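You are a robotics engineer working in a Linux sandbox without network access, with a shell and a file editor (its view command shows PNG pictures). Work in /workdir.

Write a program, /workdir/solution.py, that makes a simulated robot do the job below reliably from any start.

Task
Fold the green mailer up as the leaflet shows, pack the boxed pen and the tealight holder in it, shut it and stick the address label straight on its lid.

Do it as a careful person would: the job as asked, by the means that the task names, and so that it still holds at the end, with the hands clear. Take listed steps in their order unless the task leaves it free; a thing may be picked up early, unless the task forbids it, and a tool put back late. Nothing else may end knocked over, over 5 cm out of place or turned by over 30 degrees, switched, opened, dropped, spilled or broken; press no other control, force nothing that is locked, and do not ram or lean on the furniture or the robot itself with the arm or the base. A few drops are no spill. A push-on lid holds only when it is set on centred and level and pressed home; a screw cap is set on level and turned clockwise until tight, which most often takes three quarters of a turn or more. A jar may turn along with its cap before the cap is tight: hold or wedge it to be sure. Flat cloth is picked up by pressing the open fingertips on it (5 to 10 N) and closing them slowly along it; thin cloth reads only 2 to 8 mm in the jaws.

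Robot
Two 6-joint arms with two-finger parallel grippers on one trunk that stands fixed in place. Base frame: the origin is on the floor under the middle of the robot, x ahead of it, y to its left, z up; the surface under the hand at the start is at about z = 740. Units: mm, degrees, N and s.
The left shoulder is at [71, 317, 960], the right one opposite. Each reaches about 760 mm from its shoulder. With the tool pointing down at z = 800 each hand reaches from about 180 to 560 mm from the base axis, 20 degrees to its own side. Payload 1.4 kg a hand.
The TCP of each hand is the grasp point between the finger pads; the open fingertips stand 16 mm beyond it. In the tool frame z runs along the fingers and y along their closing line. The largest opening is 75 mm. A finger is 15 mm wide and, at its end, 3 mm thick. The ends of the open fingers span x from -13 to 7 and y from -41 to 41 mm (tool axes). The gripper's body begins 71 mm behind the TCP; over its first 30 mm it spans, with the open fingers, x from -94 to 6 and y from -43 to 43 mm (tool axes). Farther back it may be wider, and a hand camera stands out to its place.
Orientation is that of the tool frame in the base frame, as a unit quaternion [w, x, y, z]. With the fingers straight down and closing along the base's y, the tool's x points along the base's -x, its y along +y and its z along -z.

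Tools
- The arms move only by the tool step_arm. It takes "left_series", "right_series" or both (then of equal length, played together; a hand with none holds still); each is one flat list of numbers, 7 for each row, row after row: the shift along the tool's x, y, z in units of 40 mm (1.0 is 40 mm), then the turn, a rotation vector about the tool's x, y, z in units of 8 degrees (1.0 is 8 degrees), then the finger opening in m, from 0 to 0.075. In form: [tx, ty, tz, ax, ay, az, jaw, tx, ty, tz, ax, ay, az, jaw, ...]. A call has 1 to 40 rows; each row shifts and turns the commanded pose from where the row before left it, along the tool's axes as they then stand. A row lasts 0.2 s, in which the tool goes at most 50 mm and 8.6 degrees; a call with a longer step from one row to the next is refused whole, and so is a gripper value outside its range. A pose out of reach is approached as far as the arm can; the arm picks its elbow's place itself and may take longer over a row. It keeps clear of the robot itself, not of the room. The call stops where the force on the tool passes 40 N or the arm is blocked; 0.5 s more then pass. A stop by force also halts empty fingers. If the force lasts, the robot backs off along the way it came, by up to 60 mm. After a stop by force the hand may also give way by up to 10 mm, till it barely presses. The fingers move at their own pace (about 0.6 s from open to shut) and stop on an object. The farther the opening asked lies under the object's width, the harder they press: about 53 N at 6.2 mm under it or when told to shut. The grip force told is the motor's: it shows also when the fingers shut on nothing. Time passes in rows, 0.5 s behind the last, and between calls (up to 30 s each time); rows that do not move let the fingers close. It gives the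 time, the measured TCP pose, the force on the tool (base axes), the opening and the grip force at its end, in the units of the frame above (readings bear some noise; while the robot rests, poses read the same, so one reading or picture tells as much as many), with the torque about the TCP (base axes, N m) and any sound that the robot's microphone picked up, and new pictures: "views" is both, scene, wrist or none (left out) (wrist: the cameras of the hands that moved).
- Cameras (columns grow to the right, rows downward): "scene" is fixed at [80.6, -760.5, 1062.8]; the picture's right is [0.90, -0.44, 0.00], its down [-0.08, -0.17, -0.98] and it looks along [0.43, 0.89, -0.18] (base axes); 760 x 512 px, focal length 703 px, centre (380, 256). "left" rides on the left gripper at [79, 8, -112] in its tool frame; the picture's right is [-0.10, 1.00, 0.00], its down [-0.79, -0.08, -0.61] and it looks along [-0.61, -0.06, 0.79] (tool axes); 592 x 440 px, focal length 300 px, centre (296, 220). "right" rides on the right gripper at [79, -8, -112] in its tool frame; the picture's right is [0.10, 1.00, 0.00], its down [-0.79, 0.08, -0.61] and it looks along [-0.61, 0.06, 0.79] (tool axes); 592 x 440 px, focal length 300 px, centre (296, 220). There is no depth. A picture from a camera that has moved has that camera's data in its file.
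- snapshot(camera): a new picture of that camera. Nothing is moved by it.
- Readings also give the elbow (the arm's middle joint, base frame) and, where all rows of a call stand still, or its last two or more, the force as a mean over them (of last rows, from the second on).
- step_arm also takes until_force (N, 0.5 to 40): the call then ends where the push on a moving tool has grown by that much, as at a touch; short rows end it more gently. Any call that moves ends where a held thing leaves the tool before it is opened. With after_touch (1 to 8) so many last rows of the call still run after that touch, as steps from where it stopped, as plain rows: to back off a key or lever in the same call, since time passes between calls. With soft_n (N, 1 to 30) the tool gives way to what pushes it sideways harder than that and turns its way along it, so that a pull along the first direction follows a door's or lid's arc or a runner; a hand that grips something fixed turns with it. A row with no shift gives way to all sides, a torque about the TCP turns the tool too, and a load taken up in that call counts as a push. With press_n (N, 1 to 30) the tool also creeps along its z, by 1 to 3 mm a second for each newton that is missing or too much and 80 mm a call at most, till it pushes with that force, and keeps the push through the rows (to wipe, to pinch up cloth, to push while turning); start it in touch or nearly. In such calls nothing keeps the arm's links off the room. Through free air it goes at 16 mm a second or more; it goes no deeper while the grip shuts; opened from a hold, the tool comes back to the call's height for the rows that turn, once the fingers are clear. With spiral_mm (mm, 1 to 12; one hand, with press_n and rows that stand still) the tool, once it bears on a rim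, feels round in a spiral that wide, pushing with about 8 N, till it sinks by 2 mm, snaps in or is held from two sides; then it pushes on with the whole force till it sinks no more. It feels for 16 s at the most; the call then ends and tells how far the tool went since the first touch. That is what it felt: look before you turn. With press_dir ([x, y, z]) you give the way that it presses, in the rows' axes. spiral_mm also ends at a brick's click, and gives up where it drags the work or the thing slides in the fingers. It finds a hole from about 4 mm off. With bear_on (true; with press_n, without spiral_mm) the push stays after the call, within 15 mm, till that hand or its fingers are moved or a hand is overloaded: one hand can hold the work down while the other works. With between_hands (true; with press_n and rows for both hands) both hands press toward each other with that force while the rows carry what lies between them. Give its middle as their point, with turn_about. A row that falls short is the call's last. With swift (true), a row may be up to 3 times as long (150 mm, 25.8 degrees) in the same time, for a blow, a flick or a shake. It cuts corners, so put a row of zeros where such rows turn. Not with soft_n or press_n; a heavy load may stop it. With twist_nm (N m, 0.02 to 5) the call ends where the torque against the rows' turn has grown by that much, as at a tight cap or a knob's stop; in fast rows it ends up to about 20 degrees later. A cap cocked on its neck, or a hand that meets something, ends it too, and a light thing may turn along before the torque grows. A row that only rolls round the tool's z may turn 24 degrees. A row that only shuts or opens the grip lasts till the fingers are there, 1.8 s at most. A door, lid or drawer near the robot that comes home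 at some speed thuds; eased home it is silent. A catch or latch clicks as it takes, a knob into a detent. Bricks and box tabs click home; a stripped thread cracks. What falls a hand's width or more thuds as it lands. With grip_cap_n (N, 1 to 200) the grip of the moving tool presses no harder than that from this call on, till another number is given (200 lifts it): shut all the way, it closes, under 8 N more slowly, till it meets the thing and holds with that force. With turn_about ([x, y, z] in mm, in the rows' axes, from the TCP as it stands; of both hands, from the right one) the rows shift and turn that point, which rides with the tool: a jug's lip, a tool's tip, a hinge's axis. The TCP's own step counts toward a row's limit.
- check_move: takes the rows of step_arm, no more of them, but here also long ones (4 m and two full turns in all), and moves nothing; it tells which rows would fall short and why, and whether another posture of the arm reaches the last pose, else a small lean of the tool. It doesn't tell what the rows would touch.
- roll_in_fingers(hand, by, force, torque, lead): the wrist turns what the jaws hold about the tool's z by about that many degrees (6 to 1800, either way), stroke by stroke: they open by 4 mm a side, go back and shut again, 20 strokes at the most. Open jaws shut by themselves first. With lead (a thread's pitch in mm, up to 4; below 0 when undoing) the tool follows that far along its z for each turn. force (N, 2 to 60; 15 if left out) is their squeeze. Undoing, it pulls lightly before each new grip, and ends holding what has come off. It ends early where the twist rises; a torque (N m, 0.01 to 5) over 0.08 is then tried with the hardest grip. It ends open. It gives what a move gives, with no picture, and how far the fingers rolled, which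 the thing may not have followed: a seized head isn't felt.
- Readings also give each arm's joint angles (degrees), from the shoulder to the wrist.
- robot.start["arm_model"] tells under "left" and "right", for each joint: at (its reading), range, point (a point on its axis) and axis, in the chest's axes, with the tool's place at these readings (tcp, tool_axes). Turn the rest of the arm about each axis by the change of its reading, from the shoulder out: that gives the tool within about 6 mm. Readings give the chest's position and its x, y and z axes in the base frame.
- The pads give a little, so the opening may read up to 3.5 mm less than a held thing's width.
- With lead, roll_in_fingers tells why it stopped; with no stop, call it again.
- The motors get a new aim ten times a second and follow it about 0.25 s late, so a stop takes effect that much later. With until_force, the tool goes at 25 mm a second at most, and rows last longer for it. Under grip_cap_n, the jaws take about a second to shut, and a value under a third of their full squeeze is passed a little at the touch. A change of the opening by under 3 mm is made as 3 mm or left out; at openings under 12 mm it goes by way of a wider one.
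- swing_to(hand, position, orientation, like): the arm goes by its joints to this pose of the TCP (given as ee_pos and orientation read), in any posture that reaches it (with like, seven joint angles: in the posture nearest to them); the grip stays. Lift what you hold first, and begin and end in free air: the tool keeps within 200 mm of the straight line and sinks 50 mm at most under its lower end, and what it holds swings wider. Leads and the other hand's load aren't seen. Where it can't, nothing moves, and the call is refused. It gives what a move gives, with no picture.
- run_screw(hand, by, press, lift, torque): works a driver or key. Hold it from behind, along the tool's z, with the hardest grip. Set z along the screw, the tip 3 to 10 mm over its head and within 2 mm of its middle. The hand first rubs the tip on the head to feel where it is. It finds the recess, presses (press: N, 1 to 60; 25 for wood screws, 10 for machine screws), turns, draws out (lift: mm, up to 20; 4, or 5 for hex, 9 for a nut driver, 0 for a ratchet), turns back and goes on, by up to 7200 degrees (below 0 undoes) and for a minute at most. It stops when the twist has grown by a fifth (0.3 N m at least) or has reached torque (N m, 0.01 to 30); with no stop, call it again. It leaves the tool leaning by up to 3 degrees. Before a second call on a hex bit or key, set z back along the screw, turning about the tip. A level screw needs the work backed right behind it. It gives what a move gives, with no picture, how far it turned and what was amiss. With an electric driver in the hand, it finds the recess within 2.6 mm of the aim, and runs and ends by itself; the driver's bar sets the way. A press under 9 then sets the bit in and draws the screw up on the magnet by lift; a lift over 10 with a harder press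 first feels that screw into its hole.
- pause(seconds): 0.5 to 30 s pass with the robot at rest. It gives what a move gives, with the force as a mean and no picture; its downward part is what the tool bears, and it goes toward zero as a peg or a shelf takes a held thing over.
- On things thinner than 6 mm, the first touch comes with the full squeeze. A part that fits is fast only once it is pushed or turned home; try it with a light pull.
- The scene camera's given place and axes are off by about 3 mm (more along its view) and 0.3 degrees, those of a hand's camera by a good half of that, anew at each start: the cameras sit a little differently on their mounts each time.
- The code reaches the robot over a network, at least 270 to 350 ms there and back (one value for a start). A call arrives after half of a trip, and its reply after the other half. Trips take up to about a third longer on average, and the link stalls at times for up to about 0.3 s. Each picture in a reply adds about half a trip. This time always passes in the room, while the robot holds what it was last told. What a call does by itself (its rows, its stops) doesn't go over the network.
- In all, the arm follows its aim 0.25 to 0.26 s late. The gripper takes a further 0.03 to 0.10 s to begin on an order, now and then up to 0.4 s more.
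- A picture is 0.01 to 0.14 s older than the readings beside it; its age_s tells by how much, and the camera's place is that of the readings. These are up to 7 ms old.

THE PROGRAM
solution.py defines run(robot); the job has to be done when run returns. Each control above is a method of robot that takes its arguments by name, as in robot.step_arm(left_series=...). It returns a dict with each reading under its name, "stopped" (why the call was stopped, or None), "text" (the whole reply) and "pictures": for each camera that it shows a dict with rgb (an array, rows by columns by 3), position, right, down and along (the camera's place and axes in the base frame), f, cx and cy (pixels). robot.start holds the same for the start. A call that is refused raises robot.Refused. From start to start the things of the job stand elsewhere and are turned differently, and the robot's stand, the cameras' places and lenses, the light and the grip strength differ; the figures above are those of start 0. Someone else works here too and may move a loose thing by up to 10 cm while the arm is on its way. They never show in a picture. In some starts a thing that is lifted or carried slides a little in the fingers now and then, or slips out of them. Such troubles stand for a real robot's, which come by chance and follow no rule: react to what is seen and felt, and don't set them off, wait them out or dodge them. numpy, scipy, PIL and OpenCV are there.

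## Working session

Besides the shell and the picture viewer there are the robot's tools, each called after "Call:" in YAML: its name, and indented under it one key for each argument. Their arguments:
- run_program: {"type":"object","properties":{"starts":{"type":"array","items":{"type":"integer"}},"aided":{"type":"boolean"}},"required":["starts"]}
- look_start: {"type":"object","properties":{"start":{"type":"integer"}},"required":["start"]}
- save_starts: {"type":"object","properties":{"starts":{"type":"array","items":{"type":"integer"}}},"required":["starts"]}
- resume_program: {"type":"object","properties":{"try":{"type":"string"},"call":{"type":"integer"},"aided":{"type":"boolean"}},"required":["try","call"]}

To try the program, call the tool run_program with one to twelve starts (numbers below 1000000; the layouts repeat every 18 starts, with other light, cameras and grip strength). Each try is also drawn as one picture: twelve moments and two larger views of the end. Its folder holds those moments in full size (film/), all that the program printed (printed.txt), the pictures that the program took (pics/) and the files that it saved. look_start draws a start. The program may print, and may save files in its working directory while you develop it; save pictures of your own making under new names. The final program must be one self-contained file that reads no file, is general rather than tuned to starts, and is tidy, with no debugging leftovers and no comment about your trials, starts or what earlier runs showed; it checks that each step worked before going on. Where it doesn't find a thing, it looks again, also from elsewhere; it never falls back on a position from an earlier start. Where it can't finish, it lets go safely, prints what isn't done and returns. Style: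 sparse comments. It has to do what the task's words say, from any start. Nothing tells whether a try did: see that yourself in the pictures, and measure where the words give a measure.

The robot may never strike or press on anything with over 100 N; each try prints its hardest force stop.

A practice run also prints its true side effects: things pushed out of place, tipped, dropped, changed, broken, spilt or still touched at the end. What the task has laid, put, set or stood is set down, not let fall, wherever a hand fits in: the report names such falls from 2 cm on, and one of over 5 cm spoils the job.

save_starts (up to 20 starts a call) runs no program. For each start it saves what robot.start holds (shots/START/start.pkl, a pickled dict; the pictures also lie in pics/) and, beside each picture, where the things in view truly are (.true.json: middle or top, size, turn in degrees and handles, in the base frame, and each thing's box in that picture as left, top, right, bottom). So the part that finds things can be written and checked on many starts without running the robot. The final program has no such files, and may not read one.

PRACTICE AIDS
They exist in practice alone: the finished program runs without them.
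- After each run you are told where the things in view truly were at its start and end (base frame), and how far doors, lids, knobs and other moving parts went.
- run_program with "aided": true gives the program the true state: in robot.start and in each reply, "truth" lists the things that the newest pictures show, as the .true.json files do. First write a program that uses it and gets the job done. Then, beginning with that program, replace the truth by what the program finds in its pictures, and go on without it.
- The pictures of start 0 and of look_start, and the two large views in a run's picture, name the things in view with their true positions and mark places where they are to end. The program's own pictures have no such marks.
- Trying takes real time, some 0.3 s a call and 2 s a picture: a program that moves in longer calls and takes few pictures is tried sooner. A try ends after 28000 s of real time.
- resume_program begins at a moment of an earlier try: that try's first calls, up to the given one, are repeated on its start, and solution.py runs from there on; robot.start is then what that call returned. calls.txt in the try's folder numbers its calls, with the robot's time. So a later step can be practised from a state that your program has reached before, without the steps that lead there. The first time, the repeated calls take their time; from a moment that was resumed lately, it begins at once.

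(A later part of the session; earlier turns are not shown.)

Call:
resume_program:
  try: "053_start3"
  call: 131
  aided: true

```text
start 3: the program ran to its end; ended at 455 s after 57 calls; force stops 0; side effects: ml pen was dropped, not set down; boxed pen was let fall 10 cm into its place; picture: runs/054_start3/film.png
truly, at the start (base frame, mm): green mailer middle [384.0, -3.0, 741.0], turned -75.0 degrees; boxed pen middle [456.0, 402.0, 758.0], turned -58.0 degrees; green mailer inside top [387.0, -2.0, 743.0], turned -75.0 degrees; tealight holder middle [388.0, 339.0, 759.0], turned -60.0 degrees; address label middle [360.0, -433.0, 815.0], turned -111.0 degrees; green mailer right front ear middle [326.0, -144.0, 741.0], turned to -0.0 degrees (shut 90.0, open 0.0); green mailer front wall middle [294.0, -27.0, 741.0], turned to 0.0 degrees (shut 90.0, open 0.0); green mailer right outer wall middle [418.0, -131.0, 741.0], turned to -0.0 degrees (shut 90.0, open 0.0); green mailer left inner wall middle [330.0, 198.0, 741.0], turned to 0.0 degrees (shut 90.0, open 0.0); green mailer left wall top middle [339.0, 162.0, 741.0], turned to 0.0 degrees (shut 90.0, open 0.0); green mailer right wall top middle [428.0, -168.0, 741.0], turned to 0.0 degrees (shut 90.0, open 0.0); green mailer left outer wall middle [349.0, 126.0, 741.0], turned to -0.0 degrees (shut 90.0, open 0.0); green mailer right inner wall middle [437.0, -204.0, 741.0], turned to 0.0 degrees (shut 90.0, open 0.0); green mailer left back ear middle [441.0, 138.0, 741.0], turned to 0.0 degrees (shut 90.0, open 0.0); green mailer left front ear middle [263.0, 91.0, 741.0], turned to -0.0 degrees (shut 90.0, open 0.0); green mailer right back ear middle [504.0, -96.0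, 741.0], turned to 0.0 degrees (shut 90.0, open 0.0)
truly, at the end (base frame, mm): green mailer middle [356.0, -21.0, 741.0], turned -101.0 degrees; boxed pen middle [364.0, -35.0, 752.0], turned -99.0 degrees; tealight holder middle [326.0, -22.0, 763.0], turned -102.0 degrees; address label middle [360.0, -433.0, 815.0], turned -111.0 degrees; green mailer right lid wing middle [381.0, -141.0, 867.0], turned to 1.4 degrees (shut 90.0, open 0.0); green mailer right wall top middle [338.0, -115.0, 811.0], turned to 81.5 degrees (shut 90.0, open 0.0); green mailer lid middle [403.0, -30.0, 867.0], turned to 9.3 degrees (shut 90.0, open 0.0); green mailer right outer wall middle [338.0, -118.0, 776.0], turned to 89.7 degrees (shut 90.0, open 0.0); green mailer right inner wall middle [339.0, -111.0, 778.0], turned to 97.8 degrees (shut 90.0, open 0.0); green mailer right front ear middle [306.0, -108.0, 775.0], turned to 89.5 degrees (shut 90.0, open 0.0); green mailer tuck flap middle [367.0, -23.0, 940.0], turned to 47.4 degrees (shut 90.0, open 0.0); green mailer back wall middle [414.0, -32.0, 776.0], turned to 91.1 degrees (shut 90.0, open 0.0); green mailer front wall middle [298.0, -10.0, 776.0], turned to 89.4 degrees (shut 90.0, open 0.0); green mailer left wall top middle [374.0, 72.0, 811.0], turned to 78.6 degrees (shut 90.0, open 0.0); green mailer left lid wing middle [423.0, 81.0, 867.0], turned to 1.2 degrees (shut 90.0, open 0.0); green mailer left back ear middle [406.0, 66.0, 774.0], turned to 89.5 degrees (shut 90.0, open 0.0)
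truly, parts that move: green mailer right front ear turns from 90 (shut) to 0 (open) degrees: -0 at the start, -0 to 90 on the way, 89.5 at the end; green mailer front wall turns from 90 (shut) to 0 (open) degrees: 0 at the start, 0 to 89.4 on the way, 89.4 at the end; green mailer right outer wall turns from 90 (shut) to 0 (open) degrees: -0 at the start, -0 to 90.4 on the way, 89.7 at the end; green mailer left inner wall turns from 90 (shut) to 0 (open) degrees: 0 at the start, 0 to 101.1 on the way, 100.7 at the end; green mailer left wall top turns from 90 (shut) to 0 (open) degrees: 0 at the start, 0 to 80.7 on the way, 78.6 at the end; green mailer right wall top turns from 90 (shut) to 0 (open) degrees: 0 at the start, 0 to 99.3 on the way, 81.5 at the end; green mailer left outer wall turns from 90 (shut) to 0 (open) degrees: -0 at the start, -0 to 90.3 on the way, 89.7 at the end; green mailer right inner wall turns from 90 (shut) to 0 (open) degrees: 0 at the start, 0 to 110.2 on the way, 97.8 at the end
resume 321.4_[2 off 0.2
137 down err 1,3,3 F -4,6,-3 gap 68 dM 0,0,0 Rfe=89 front=88 Ro=89 Li=99 Lt=79 Rt=81 Lo=89 Ri=98 Lbe=89 Lfe=89 Rbe=89 back=88
138 shut err 0,2,2 F -1,0,1 gap 39 dM 0,0,0 
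139 up err -5,3,11 F 3,-6,-4 gap 39 dM 0,0,0 
   ! 142 the left forearm leant on something, up to 6 N
   ! 143 the left forearm leant on something, up to 9 N
   ! 144 the left forearm leant on something, up to 11 N
   ! 145 the left forearm leant on something, up to 15 N
145 set err -5,-5,1 F 2,3,6 gap 39 dM 1,2,-1 
146 open err -1,5,11 F 4,6,-1 gap 38 dM -3,3,0 
    boxed pen [  6.  -19.7  21. ] 2.0 2
147 pushed err 3,6,19 F -3,-5,-2 gap 38 dM -3,3,0 
    boxed pen [  9.7   6.5 129. ] 2.0 3
== pen done: call 147 t 359
   ! 148 heard: thud
153 down err 0,3,4 F -1,1,3 gap 75 dM 0,0,0 
154 shut err 0,3,3 F 0,-1,2 gap 55 dM 0,0,0 
155 up err -2,3,10 F 1,-2,-3 gap 55 dM 0,0,0 
161 set err 4,4,21 F -5,-4,10 gap 55 dM 0,0,0 
162 open err 4,3,12 F 0,1,-2 gap 68 dM 0,0,0 
    tealight holder [  3.4 -26.9  25. ] 0.0 30
    boxed pen [10.6  7.6 12. ] 2.0 0
== tealight done: call 162 t 394
164 wall err 5,7,13 F 0,1,1 gap 35 dM 0,0,0 
165 shut err 3,5,10 F 1,0,13 gap 9 dM 0,-3,1 
167 in err 0,-1,0 F -3,12,3 gap 40 dM 0,0,-1 
168 shut err 0,-1,-2 F 0,-1,0 gap 2 dM 0,0,-1 
169 t=70 err 4,4,-1 F -1,0,3 gap 2 dM 0,0,0 lid=5 tuck=68
170 t=90 err 5,1,4 F -1,-1,8 gap 27 dM 0,0,0 lid=7 tuck=71
171 t=115 err 6,6,12 F -2,-1,10 gap 45 dM 0,0,0 lid=3 tuck=92
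173 t=70 err 1,2,6 F 0,1,-5 gap 44 dM 0,0,0 lid=6 tuck=59
174 off err 0,1,3 F 0,-1,-3 gap 44 dM 0,0,-1 lid=3 tuck=53
175 off dM 0,0,-1 tuck=48
== crease_tuck done: call 176 t 425
180 w,L=30,6 err -4,-10,-8 F 2,8,-1 gap 0 dM -27,1,-1 Lw=3 Rw=2
181 w,L=75,8 err -11,-10,-2 F 2,8,0 gap 0 dM -61,-4,-2 
182 w,L=97,10 err -13,-2,3 F 2,4,0 gap 0 dM -63,-4,-2 back=90
184 w,L=97,30 err -13,1,13 F 1,3,5 gap 0 dM -71,-6,-1 Lw=7 lid=10 Rw=5
185 w,L=95,50 err -18,-7,33 F 5,-3,17 gap 0 dM -75,-5,2 tilt 1 Lw=2 lid=24 Rw=10
187 off dM -69,-15,-8 Lw=1 lid=9 Rw=1
== wings done: call 188 t 455
ERROR Failed('the right arm does not reach there') tuck:1233 travel:826 travel:791 way:782 route:745
```

```bash
cd /workdir && ls && wc -l src/*.py exp/*.py && ls runs | tail -5
```

```text
build.py
dry.py
exp
mont.py
pics
runs
sheet.py
shots
solution.py
src
start0
tmp
  103 src/00_head.py
  114 src/10_kin.py
   97 src/20_card.py
  271 src/30_sight.py
  240 src/40_rig.py
   58 src/45_fold.py
   38 src/50_job.py
   40 exp/base.py
   42 exp/collect.py
   83 exp/dev.py
   26 exp/e1.py
  227 exp/e2.py
   37 exp/e3.py
 1376 total
050_start3
051_start3
052_start3
053_start3
054_start3
```

```bash
cd /workdir && cat src/00_head.py src/10_kin.py src/20_card.py
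```

```text
"""Folds the green mailer, packs the pen and the tealight holder, shuts it and labels it."""
import re

import cv2
import numpy as np
from scipy.optimize import least_squares
from scipy.sparse.csgraph import dijkstra
from scipy.spatial.distance import cdist
from scipy.spatial.transform import Rotation

DESK = 740.0
UP = np.array([0.0, 0.0, 1.0])


class Failed(Exception):
    pass


def vec(*a):
    return np.array(a, float)


def unit(v):
    return v / np.linalg.norm(v)


def wrap(a):
    return (a + 180.0) % 360.0 - 180.0


def cosd(a):
    return np.cos(np.radians(a))


def sind(a):
    return np.sin(np.radians(a))


def atan2d(y, x):
    return np.degrees(np.arctan2(y, x))


def rx(a):
    c, s = cosd(a), sind(a)
    return np.array([[1, 0, 0], [0, c, -s], [0, s, c]])


def ry(a):
    c, s = cosd(a), sind(a)
    return np.array([[c, 0, s], [0, 1, 0], [-s, 0, c]])


def rz(a):
    c, s = cosd(a), sind(a)
    return np.array([[c, -s, 0], [s, c, 0], [0, 0, 1]])


def rot(v):
    return cv2.Rodrigues(np.radians(np.asarray(v, float)))[0]


def rotvec(R):
    w = vec(R[2, 1] - R[1, 2], R[0, 2] - R[2, 0], R[1, 0] - R[0, 1]) / 2
    s, c = np.linalg.norm(w), (np.trace(R) - 1) / 2
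    if c < -0.9:
        return np.degrees(Rotation.from_matrix(R).as_rotvec())
    return w * atan2d(s, c) / max(s, 1e-12)


def pose(p=(0, 0, 0), R=np.eye(3)):
    T = np.eye(4)
    T[:3, :3], T[:3, 3] = R, p
    return T


def inv(T):
    return pose(-T[:3, :3].T @ T[:3, 3], T[:3, :3].T)


def apply(T, P):
    return np.asarray(P, float) @ T[:3, :3].T + T[:3, 3]


def shifted(T, d):
    return pose(T[:3, 3] + d, T[:3, :3])


def blend(A, B, s):
    turn = rot(s * rotvec(A[:3, :3].T @ B[:3, :3]))
    return pose(A[:3, 3] + s * (B[:3, 3] - A[:3, 3]), A[:3, :3] @ turn)


def apart(A, B):
    return np.linalg.norm(A[:3, 3] - B[:3, 3]), np.linalg.norm(rotvec(A[:3, :3].T @ B[:3, :3]))


def turn_about(point, turn):
    R = rot(turn)
    return pose(point - R @ np.asarray(point, float), R)


def grid(*axes):
    return np.stack(np.meshgrid(*axes, indexing='ij'), -1).reshape(-1, len(axes)).astype(float)
# ---------------------------------------------------------------- arm geometry

DOWN = np.diag([-1.0, 1.0, -1.0])
SIDE = {'left': 1, 'right': -1}
SHOULDER_Z = 960.0
UPPER, FORE, FORE_BEND = 264.0, np.hypot(245.0, 60.0), atan2d(60.0, 245.0)
WRIST_TO_TCP = vec(44.0, 0.0, 166.3)
LIMITS = np.array([[-140, 140], [-88, 118], [14, 175], [-88, 88], [-88, 88], [-118, 118]], float)


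def arm_base(side):
    return vec(60.0, 300.0 * SIDE[side], SHOULDER_Z)


def chain(side, q):
    """Tool pose, and a point and the axis of each joint."""
    R0 = rz(q[0])
    p0 = arm_base(side)
    p1 = p0 + R0 @ vec(20, 0, 0)
    p2 = p1 + R0 @ ry(q[1]) @ vec(0, 0, UPPER)
    p3 = p2 + R0 @ ry(q[1] + q[2] - 90) @ vec(245, 0, 60)
    R3 = R0 @ ry(q[1] + q[2] + q[3] - 180)
    p4 = p3 + R3 @ vec(0, 0, -74)
    R4 = R3 @ rx(q[4])
    R = R4 @ rz(q[5]) @ DOWN
    axes = np.array([UP, R0[:, 1], R0[:, 1], R0[:, 1], R3[:, 0], R4[:, 2]])
    return pose(p4 + R @ WRIST_TO_TCP, R), np.array([p0, p1, p2, p3, p4, p4]), axes


def solve_arm(side, T):
    """Joint angles for tool poses, and the least margin (degrees or half millimetres) to any limit."""
    x, y, z = np.moveaxis(T[..., :3, 3] - T[..., :3, :3] @ WRIST_TO_TCP - arm_base(side), -1, 0)
    yaw, M = atan2d(y, x), np.moveaxis(T[..., :3, :3] @ DOWN, (-2, -1), (0, 1))
    ahead, beside = cosd(yaw) * M[0] + sind(yaw) * M[1], cosd(yaw) * M[1] - sind(yaw) * M[0]
    pitch, spin = atan2d(ahead[2], M[2, 2]), atan2d(beside[0], beside[1])
    roll = -np.degrees(np.arcsin(np.clip(beside[2], -1, 1)))
    r, h = np.hypot(x, y) - 20 + 74 * sind(pitch), z + 74 * cosd(pitch)
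    d = np.hypot(r, h)
    bend = np.degrees(np.arccos(np.clip((d * d - UPPER ** 2 - FORE ** 2) / (2 * UPPER * FORE), -1, 1)))
    shoulder = atan2d(r, h) - atan2d(FORE * sind(bend), UPPER + FORE * cosd(bend))
    elbow = bend + FORE_BEND
    q = np.stack([yaw, shoulder, elbow, pitch + 180 - shoulder - elbow, roll, spin], -1)
    slack = np.minimum(q - LIMITS[:, 0], LIMITS[:, 1] - q)
    slack[..., 2] = np.minimum(LIMITS[2, 1] - elbow, (UPPER + FORE - d) / 2)
    return q, slack.min(-1)


# Errors of the readings: joint offsets, give under gravity, tool offset, base offset.
ERROR_SPREAD = vec(2, 2, 2, 3, 2, 2, .001, .1, .15, .5, .6, .1, 4, 4, 4, .5, .5, .5, 9, 9, 6, .7, .7, .7)


def true_pose(side, q, error):
    T, points, axes = chain(side, q)
    masses = ((1, (points[1] + points[2]) / 2, 1.3), (2, (points[2] + points[3]) / 2, 1.0),
              (3, (points[3] + points[4]) / 2, 0.45), (4, points[4], 0.4), (5, apply(T, (-40, 0, -90)), 0.7))
    torque = np.zeros(6)
    for last, centre, mass in masses:
        lever = centre - points[:last + 1]
        torque[:last + 1] += (axes[:last + 1, 1] * lever[:, 0] - axes[:last + 1, 0] * lever[:, 1]) * mass * 0.00981
    base = pose(arm_base(side))
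    mount = base @ pose(error[18:21], rot(error[21:24])) @ inv(base)
    return mount @ chain(side, q + error[:6] + error[6:12] * torque)[0] @ pose(error[12:15], rot(error[15:18]))


def joints_for(side, T, error):
    """The joint readings at which the tool is truly at T, and their margin."""
    aim = T
    for _ in range(3):
        aim = aim @ inv(true_pose(side, solve_arm(side, aim)[0], error)) @ T
    return solve_arm(side, aim)


def read_pose(reply, side):
    w, x, y, z = reply[side + '_orientation']
    return pose(reply[side + '_ee_pos'], Rotation.from_quat([x, y, z, w]).as_matrix())


# ---------------------------------------------------------------- shape of a hand

TIP = vec(0.0, 0.0, 16.5)
# Cuts through a finger: z, its two ends in x, its thickness.
FINGER = np.array([[16, -6, 6, 3], [0, -19, 6, 5], [-13, -31, 6, 7.5], [-35, -55, 6, 17], [-52, -88, 6, 23],
                   [-68, -94, 6, 23]], float)


def finger_points(jaw, sign):
    points = []
    for z in np.arange(16, -70, -7.0):
        back, front, thick = (np.interp(-z, -FINGER[:, 0], FINGER[:, k]) for k in (1, 2, 3))
        for x in np.linspace(back, front, 2 + int((front - back) / 14)):
            points += [(x, sign * jaw / 2, z), (x, sign * (jaw / 2 + thick), z)]
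    return np.array(points)


def rod(a, b, radius):
    return np.c_[np.linspace(a, b, 2 + int(np.linalg.norm(np.subtract(a, b)) / radius * 1.5)),
                 np.full(2 + int(np.linalg.norm(np.subtract(a, b)) / radius * 1.5), radius)]


def hand_parts(jaw):
    """Fingers, body, wrist, boom and camera as rows of balls (x, y, z, radius) in the tool frame."""
    fingers = [finger_points(jaw, sign) for sign in (1, -1)]
    body = grid(np.linspace(-84, -4, 6), np.linspace(-38, 38, 6), [-81, -92])
    return [np.c_[f, np.zeros(len(f))] for f in fingers] + [
        np.c_[body, np.full(len(body), 11.0)], rod((-44, 0, -115), (-44, 0, -175), 34),
        rod((-10, 0, -112), (80, 0, -118), 13), rod((86, -8, -122), (86, 8, -122), 19)]


def arm_parts(side, q, T, jaw):
    """The same in the base frame, and the links."""
    plain, points, _ = chain(side, q)
    wrist, bend = apply(T @ inv(plain), points[[4, 3]])
    parts = [np.c_[apply(T, p[:, :3]), p[:, 3]] for p in hand_parts(jaw)]
    return parts + [rod(wrist, bend, 42), rod(bend, points[2], 42), rod(points[2], points[1], 48)]
# ---------------------------------------------------------------- the blank
# Mailer frame: u to the right, v to the lid, z up from the desk, origin in the middle of the base.

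CARD = 2.6
OUT = {'right': 1, 'left': -1}
OTHER = {'right': 'left', 'left': 'right'}
HALF_U, HALF_V, HEIGHT = 98.3, 59.0, 69.0
EAR_U, WING_U, LID = 94.8, 87.0, 114.5


class Panel:
    """A convex piece of card; the outline's last side is the crease to its parent."""

    def __init__(self, name, parent, outline, cut):
        self.name, self.parent = name, parent
        self.corners = np.c_[np.array(outline, float), np.full(len(outline), CARD / 2)]
        self.middle = self.corners.mean(0)
        sides = np.roll(self.corners, -1, 0) - self.corners
        normals = np.cross(sides, UP) / np.linalg.norm(sides, axis=1)[:, None]
        self.normals = normals * np.sign(((self.corners - self.middle) * normals).sum(1))[:, None]
        self.offsets = (self.normals * self.corners).sum(1)
        self.pivot, self.axis = self.corners[0], np.cross(UP, self.normals[-1])
        rim = []
        for k, side in enumerate(sides):
            length = np.linalg.norm(side)
            count = max(1, int(length / 5))
            rim += [np.r_[self.corners[k] + side * t, self.normals[k], cut[k] == 'c']
                    for t in (np.arange(count) + 0.5) / count if length > 8 and cut[k] != '-']
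        self.rim = np.array(rim)

    def outside(self, P):
        return (P @ self.normals.T - self.offsets).max(-1)


def make_panels():
    def both(half):
        return half + [(-u, v) for u, v in half[::-1]]

    # Sides are c: cut, f: fold, -: of no use to the eye.
    panels = [Panel('base', None, both([(HALF_U, -HALF_V), (HALF_U, HALF_V)]), 'ffff'),
              Panel('front', 'base', both([(EAR_U, -HALF_V), (EAR_U, -128.3), (12, -128.3)]), 'fc-cff'),
              Panel('back', 'base', both([(EAR_U, HALF_V), (EAR_U, 128)]), 'ffff'),
              Panel('lid', 'back', both([(WING_U, 128), (WING_U, 242.5)]), 'ffff'),
              Panel('tuck', 'lid', both([(82, 242.5), (82, 286), (79.4, 296), (72, 303.2), (62, 305.8)]), 'cccccccccf')]
    ear = [(EAR_U, 64), (149.7, 64), (149.7, 111), (124.6, 124.7), (EAR_U, 126)]
    wing = [(WING_U, 130), (92, 131), (110, 138), (131, 157), (146.5, 180), (146.5, 216), (WING_U, 236.7)]
    for side, s in OUT.items():
        def strip(near, near_v, far, far_v):
            return [(s * near, -near_v), (s * far, -far_v), (s * far, far_v), (s * near, near_v)]

        panels += [Panel(side + ' front ear', 'front', [(s * u, -v) for u, v in ear], 'ccccf'),
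                   Panel(side + ' back ear', 'back', [(s * u, v) for u, v in ear], 'ccccf'),
                   Panel(side + ' outer', 'base', strip(HALF_U, 60.6, 167.4, 60.6), 'cfcf'),
                   Panel(side + ' top', side + ' outer', strip(167.4, 56.6, 174, 56.6), '-f-f'),
                   Panel(side + ' inner', side + ' top', strip(174, 56.4, 241.3, 53.4), 'cccf'),
                   Panel(side + ' wing', 'lid', [(s * u, v) for u, v in wing], '-cccccf')]
    return panels


PANELS = make_panels()
INDEX = {p.name: k for k, p in enumerate(PANELS)}
FOLDS = [p.name for p in PANELS[1:]]
CARRIES = np.eye(len(PANELS))
for _k, _panel in enumerate(PANELS[1:], 1):
    CARRIES[_k] += CARRIES[INDEX[_panel.parent]]


def mailer_frame(place):
    return pose((place[0], place[1], DESK), rz(place[2]))


def panel_frames(M, angles):
    frames = [M]
    for panel, angle in zip(PANELS[1:], angles):
        frames.append(frames[INDEX[panel.parent]] @ turn_about(panel.pivot, panel.axis * angle))
    return frames


def card_distance(frames, balls):
    """Distance of each ball from each panel."""
    rows = []
    for panel, T in zip(PANELS, frames):
        P = apply(inv(T), balls[:, :3])
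        rows.append(np.hypot(np.maximum(panel.outside(P), 0), P[:, 2] - CARD / 2) - CARD / 2 - balls[:, 3])
    return np.array(rows)


def card_hit(frames, eye, P):
    """For rays from the eye through the points P: how far along (1 is at P) they first meet card."""
    first = np.full(len(P), np.inf)
    for panel, T in zip(PANELS, frames):
        e, Q = apply(inv(T), eye), apply(inv(T), P)
        face = CARD if e[2] > CARD / 2 else 0.0
        t = (face - e[2]) / np.where(np.abs(Q[:, 2] - e[2]) < 1e-6, 1e-6, Q[:, 2] - e[2])
        hit = (t > 0) & (panel.outside(e + (Q - e) * t[:, None]) < 0)
        first[hit] = np.minimum(first[hit], t[hit])
    return first
```

```bash
cd /workdir && cat src/30_sight.py
```

```text
# ---------------------------------------------------------------- pictures


class View:
    """A picture with the pose T of its camera."""

    def __init__(self, name, picture):
        self.name, self.f = name, picture['f']
        self.centre = vec(picture['cx'], picture['cy']) - 0.5
        axes = np.c_[picture['right'], picture['down'], picture['along']]
        self.given = self.T = pose(picture['position'], Rotation.from_matrix(axes).as_matrix())
        self.rgb = cv2.GaussianBlur(picture['rgb'].astype(np.float32), (0, 0), 0.7)
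        r, g, b = cv2.split(self.rgb)
        self.excess = g - r
        self.green, self.yellow = (g - r) / (g + r + 20), (g - b) / (g + b + 20)
        self.clear = np.ones(g.shape, np.float32)

    def pixel(self, P, T=None):
        Q = apply(inv(self.T if T is None else T), P)
        return np.where(Q[..., 2:] > 15, Q[..., :2] / np.maximum(Q[..., 2:], 1) * self.f + self.centre, -1e4)

    def ray(self, px):
        px = (np.asarray(px, float) - self.centre) / self.f
        return np.concatenate([px, np.ones(px.shape[:-1] + (1,))], -1) @ self.T[:3, :3].T

    def onto(self, px, z):
        ray, eye = self.ray(px), self.T[:3, 3]
        return eye + ray * (z - eye[2]) / np.minimum(ray[..., 2:], -1e-3)

    def hide(self, parts):
        """Marks where the robot is in the way."""
        for part in parts:
            Q = apply(inv(self.T), part[:, :3])
            ahead = Q[:, 2] > part[:, 3] + 12
            if ahead.sum() < 2:
                continue
            ring = np.array([(cosd(a), sind(a)) for a in range(0, 360, 45)])
            spread = (part[ahead, 3] + 2.5)[:, None, None] * ring
            px = (Q[ahead, None, :2] + spread) / Q[ahead, None, 2:] * self.f + self.centre
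            cv2.fillConvexPoly(self.clear, cv2.convexHull(np.int32(np.clip(px.reshape(-1, 2), -5000, 5000))), 0.0)


def sample(image, px, blank=0.0):
    flat = np.float32(px).reshape(-1, 2)
    rows = np.zeros((-(-len(flat) // 1024) * 1024 or 1024, 2), np.float32)
    rows[:len(flat)] = flat
    out = cv2.remap(image, rows.reshape(-1, 1024, 2), None, cv2.INTER_LINEAR, borderValue=(blank,) * 3)
    return out.reshape((-1,) + image.shape[2:])[:len(flat)].reshape(np.shape(px)[:-1] + image.shape[2:])


def across(view, P, along, T=None):
    """Where edge points show, and the picture's unit normal to the edge there."""
    px = view.pixel(P, T)
    t = view.pixel(P + along, T) - px
    return px, np.c_[t[:, 1], -t[:, 0]] / np.maximum(np.linalg.norm(t, axis=1), 1e-9)[:, None]


def nearest_peak(response, offsets, valid):
    """In each row, the place of the strong valid peak that lies nearest to the middle."""
    left, mid, right = response[:, :-2], response[:, 1:-1], response[:, 2:]
    peak = valid[:, 1:-1] & (mid >= left) & (mid > right)
    peak &= mid > 0.5 * np.where(peak, mid, 0).max(1, keepdims=True)
    k = np.where(peak, np.abs(offsets[1:-1]), np.inf).argmin(1)
    rows = np.arange(len(k))
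    a, b, c = left[rows, k], mid[rows, k], right[rows, k]
    shift = np.clip(0.5 * (a - c) / np.minimum(a - 2 * b + c, -1e-6), -1, 1)
    return offsets[1:-1][k] + shift * (offsets[1] - offsets[0]), peak.any(1)


FINGER_OUTLINE = np.array([(-29.1, 0.8, -12.6), (-19.1, 0.1, -0.7), (-6.9, 0, 12.4), (-4.2, -0.1, 14.1),
                           (4.9, 0.2, 15.1), (6.2, 2.4, 14.2), (5.9, 7.5, -12.2), (6.3, 22.2, -48.1)])


def camera_mount(view, mount, jaw):
    """The camera's pose in the tool frame, from the outline of the open fingers."""
    P, along = [], []
    for sign in (1, -1):
        line = (FINGER_OUTLINE + vec(0, jaw / 2, 0)) * vec(1, sign, 1)
        for a, b in zip(line[:-1], line[1:]):
            count = int(max(3, np.linalg.norm(b - a) / 2.5))
            P += [a + (b - a) * t for t in (np.arange(count) + 0.5) / count]
            along += [unit(b - a) * sign] * count
    P, along, light, x = np.array(P), np.array(along), view.rgb.mean(-1), np.zeros(6)

    def placed(x):
        return mount @ pose(x[:3], rot(x[3:]))

    for reach in (10, 4, 2, 2):
        px, n = across(view, P, along, placed(x))
        t = np.arange(-reach - 1.5, reach + 1.6, 0.5)
        profile = sample(light, px[:, None] + t[:, None] * n[:, None])
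        rise = profile[:, 4:] - profile[:, :-4]
        shift, ok = nearest_peak(rise, t[2:-2], rise > 12)
        seen = px + shift[:, None] * n
        x = least_squares(lambda x: np.r_[2 * ((view.pixel(P, placed(x)) - seen) * n).sum(1)[ok], x[:3] / 1.5,
                                          x[3:] / 0.2], x, loss='soft_l1').x
    return placed(x), np.mean(ok & (np.abs(shift) < 0.6))


# ---------------------------------------------------------------- tracking the mailer

RIM = np.vstack([np.c_[p.rim, np.full(len(p.rim), k)] for k, p in enumerate(PANELS)])
RIM_PANEL = RIM[:, 7].astype(int)
ERRORS = {'left': slice(0, 24), 'right': slice(24, 48), 'scene': slice(48, 54)}
PLACE, ANGLES = slice(54, 57), slice(57, 73)


class Outline:
    """The edges of the card that a view should show: steps from green to anything else, and cut edges on green."""

    def __init__(self, view, frames):
        F, eye = np.array(frames)[RIM_PANEL], view.T[:3, 3]
        P = np.einsum('nij,nj->ni', F[:, :3, :3], RIM[:, :3]) + F[:, :3, 3]
        out, face = np.einsum('nij,nj->ni', F[:, :3, :3], RIM[:, 3:6]), F[:, :3, 2]
        face = face * np.sign(((eye - P) * face).sum(1))[:, None]
        keep = sample(view.clear, view.pixel(P)) > 0.99
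        P, out, face, cut, panel = P[keep], out[keep], face[keep], RIM[keep, 6] > 0, RIM_PANEL[keep]
        edge, along = P + face * CARD / 2, np.cross(out, face)
        px, n = across(view, edge, along)
        n *= np.sign(((view.pixel(edge + out) - px) * n).sum(1))[:, None]
        width = ((view.pixel(edge - face * CARD) - px) * n).sum(1)
        far = np.linalg.norm(edge - eye, axis=1)
        seen = (1 - card_hit(frames, eye, edge)) * far < 2

        def green_at(offset):
            return np.isfinite(card_hit(frames, eye, eye + view.ray(px + offset[:, None] * n)))

        inner, outer = green_at(np.full(len(px), -3.0)), green_at(np.maximum(width, 0) + 3)
        step = seen & inner & ~outer & ~green_at(np.full(len(px), 1.5))
        line = seen & inner & outer & cut & (width > 1.0)
        keep = step | line
        self.P, self.n, self.line = np.where(line[:, None], P, edge)[keep], n[keep], line[keep]
        self.width, self.panel, self.scale = width[keep], panel[keep], view.f / far[keep]
        self.view, self.frames, self.px = view, frames, view.pixel(self.P)

    def slopes(self):
        """How far the edges move in the picture with the camera's pose, the mailer's place and the folds."""
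        T, rad = self.view.T, np.pi / 180
        Q = apply(inv(T), self.P)
        g = np.c_[self.n, -(self.n * Q[:, :2]).sum(1) / Q[:, 2]] * self.view.f / Q[:, 2:]
        w = g @ T[:3, :3].T
        columns = [-g, np.cross(g, Q) * rad, w[:, :2], np.cross(self.P - self.frames[0][:3, 3], w)[:, 2:] * rad]
        for k in range(1, len(PANELS)):
            F = self.frames[k]
            turn = np.cross(self.P - apply(F, PANELS[k].pivot), w) @ (F[:3, :3] @ PANELS[k].axis)
            columns.append((turn * CARRIES[self.panel, k] * rad)[:, None])
        return np.hstack(columns)

    def measure(self, reach):
        """How many pixels from its place each edge is seen, and whether it is seen."""
        view, most = self.view, np.ceil(np.max(reach, initial=2))
        t = np.arange(-most - 4.5, most + 4.6, 0.5)
        px = self.px[:, None] + t[:, None] * self.n[:, None]
        green, excess, clear = (sample(image, px) for image in (view.green, view.excess, view.clear))

        def at(profile, steps):
            return profile[:, 8 + steps:len(t) - 8 + steps]

        near = (np.abs(t[8:-8]) <= np.reshape(reach, (-1, 1))) & (at(clear, -6) > 0.99) & (at(clear, 6) > 0.99)
        fall = at(excess, -2) - at(excess, 2)
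        step = nearest_peak(fall, t[8:-8], near & (at(green, -6) > 0.08) & (at(green, 5) < 0.04) & (fall > 5))
        wide = (self.width > 4)[:, None]
        rims = np.where(wide, np.minimum(at(excess, -8), at(excess, 8)), np.minimum(at(excess, -6), at(excess, 6)))
        dip = rims - (at(excess, -1) + at(excess, 1)) / 2
        line = nearest_peak(dip, t[8:-8], near & (rims > 9) & (dip > 0.45 * rims))
        return np.where(self.line, line[0], step[0]), np.where(self.line, line[1], step[1])


class Tracker:
    """Kalman filter over the errors of both arms and of the scene camera, the mailer's place and its folds."""

    def __init__(self):
        self.x = np.zeros(73)
        self.P = np.diag(np.r_[ERROR_SPREAD, ERROR_SPREAD, 3, 3, 6, 0.3, 0.3, 0.3, 100, 100, 30, np.full(16, 0.3)] ** 2)
        self.mount = {}

    @property
    def place(self):
        return self.x[PLACE]

    @property
    def M(self):
        return mailer_frame(self.place)

    def error(self, side):
        return self.x[ERRORS[side]]

    def angle(self, name):
        return self.x[ANGLES][FOLDS.index(name)]

    def doubt(self, name):
        return np.sqrt(np.diag(self.P)[ANGLES][FOLDS.index(name)])

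    def frames(self):
        return panel_frames(self.M, self.x[ANGLES])

    def expect(self, name, angle, doubt):
        k = ANGLES.start + FOLDS.index(name)
        self.P[k, :] = self.P[:, k] = 0
        self.x[k], self.P[k, k] = angle, doubt ** 2

    def loosen(self, shift, turn):
        self.P[PLACE, PLACE] += np.diag(vec(shift, shift, turn) ** 2)

    def camera(self, view, x=None):
        e = (self.x if x is None else x)[ERRORS[view.name]]
        if view.name == 'scene':
            return view.given @ pose(e[:3], rot(e[3:]))
        return true_pose(view.name, view.joints, e) @ self.mount[view.name]

    def fit(self, view, reaches=(30, 18, 10, 6, 3, 2, 2)):
        """Takes in a picture if enough of the card's edges are found in it; gives the share found of each panel."""
        start = self.camera(view)
        H = np.zeros((25, 73))
        H[6:, 54:] = np.eye(19)
        for k in range(73)[ERRORS[view.name]]:
            D = inv(start) @ self.camera(view, self.x + 0.01 * np.eye(73)[k])
            H[:6, k] = np.r_[D[:3, 3], rotvec(D[:3, :3])] / 0.01
        wobble = 0.2 if view.name == 'scene' else 1.0
        S = H @ self.P @ H.T + np.diag(np.r_[np.full(3, 0.5 * wobble), np.full(3, 0.12 * wobble), np.full(19, 0.02)] ** 2)
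        prior, y = np.linalg.inv(S), np.zeros(25)
        for most in reaches:
            view.T = start @ pose(y[:3], rot(y[3:6]))
            edges = Outline(view, panel_frames(mailer_frame(self.place + y[6:9]), self.x[ANGLES] + y[9:]))
            J = edges.slopes()
            miss, found = edges.measure(np.clip(3 * np.sqrt((J @ S * J).sum(1)), 2, most))
            step, noise = np.zeros(25), 0.5 + edges.scale * np.where(edges.line, 1.5, 1.0)
            for _ in range(4):
                weight = found / (1 + ((miss - J @ step) / (0.3 + most / 3)) ** 2) / noise ** 2
                A = prior + (J.T * weight) @ J
                step = np.linalg.solve(A, J.T @ (weight * miss) - prior @ y)
            y += step
        view.T = start @ pose(y[:3], rot(y[3:6]))
        view.edges, view.good = edges, found & (np.abs(miss - J @ step) < 0.8 + 0.6 * edges.scale)
        view.share, view.surprise = view.good.sum() / (len(found) + 10), y @ prior @ y
        if view.share < 0.4:
            view.T = start
            return False
        gain = self.P @ H.T @ prior
        self.x += gain @ y
        self.P -= gain @ (S - np.linalg.inv(A)) @ gain.T
        self.P = (self.P + self.P.T) / 2
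        return True

    def search(self, views, shift, turn):
        """Looks for the mailer, folded as it is believed to be, far round its last place."""
        frames = panel_frames(np.eye(4), self.x[ANGLES])
        F = np.array(frames)[RIM_PANEL]
        inner, outer = (np.einsum('nij,nj->ni', F[:, :3, :3], RIM[:, :3] + d * RIM[:, 3:6]) + F[:, :3, 3] for d in (-9, 12))
        place, tests = self.place.copy(), []
        for view in views:
            view.T = self.camera(view)
            card, wood = (view.green > 0.08) & (view.yellow > 0.03), (view.green < -0.05) & (view.yellow > 0.09)
            free = np.isinf(card_hit(frames, apply(inv(self.M), view.T[:3, 3]), outer))
            tests.append((view, cv2.GaussianBlur((np.float32(card) - 0.7 * wood) * view.clear, (0, 0), 1.5),
                          np.vstack([inner[::5], outer[free][::3]]),
                          np.r_[np.ones(len(inner[::5])), -np.ones(len(outer[free][::3]))]))
        for reach, step, swing, notch in ((shift, 12, turn, 5), (12, 3, 6, 1.5)):
            offsets = np.c_[grid(*[np.arange(-reach, reach + 1, step)] * 2)]
            offsets, best = np.c_[offsets, np.zeros(len(offsets))], (-np.inf, place)
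            for yaw in np.arange(-swing, swing + 0.1, notch):
                M = mailer_frame(place + vec(0, 0, yaw))
                score = sum(sample(image, view.pixel(apply(M, P) + offsets[:, None])) @ sign
                            for view, image, P, sign in tests)
                if score.max() > best[0]:
                    best = score.max(), place + offsets[score.argmax()] + vec(0, 0, yaw)
            place = best[1]
        self.P[PLACE, :] = self.P[:, PLACE] = 0
        self.x[PLACE] = place
        self.loosen(10, 3)
        return best[0]
```

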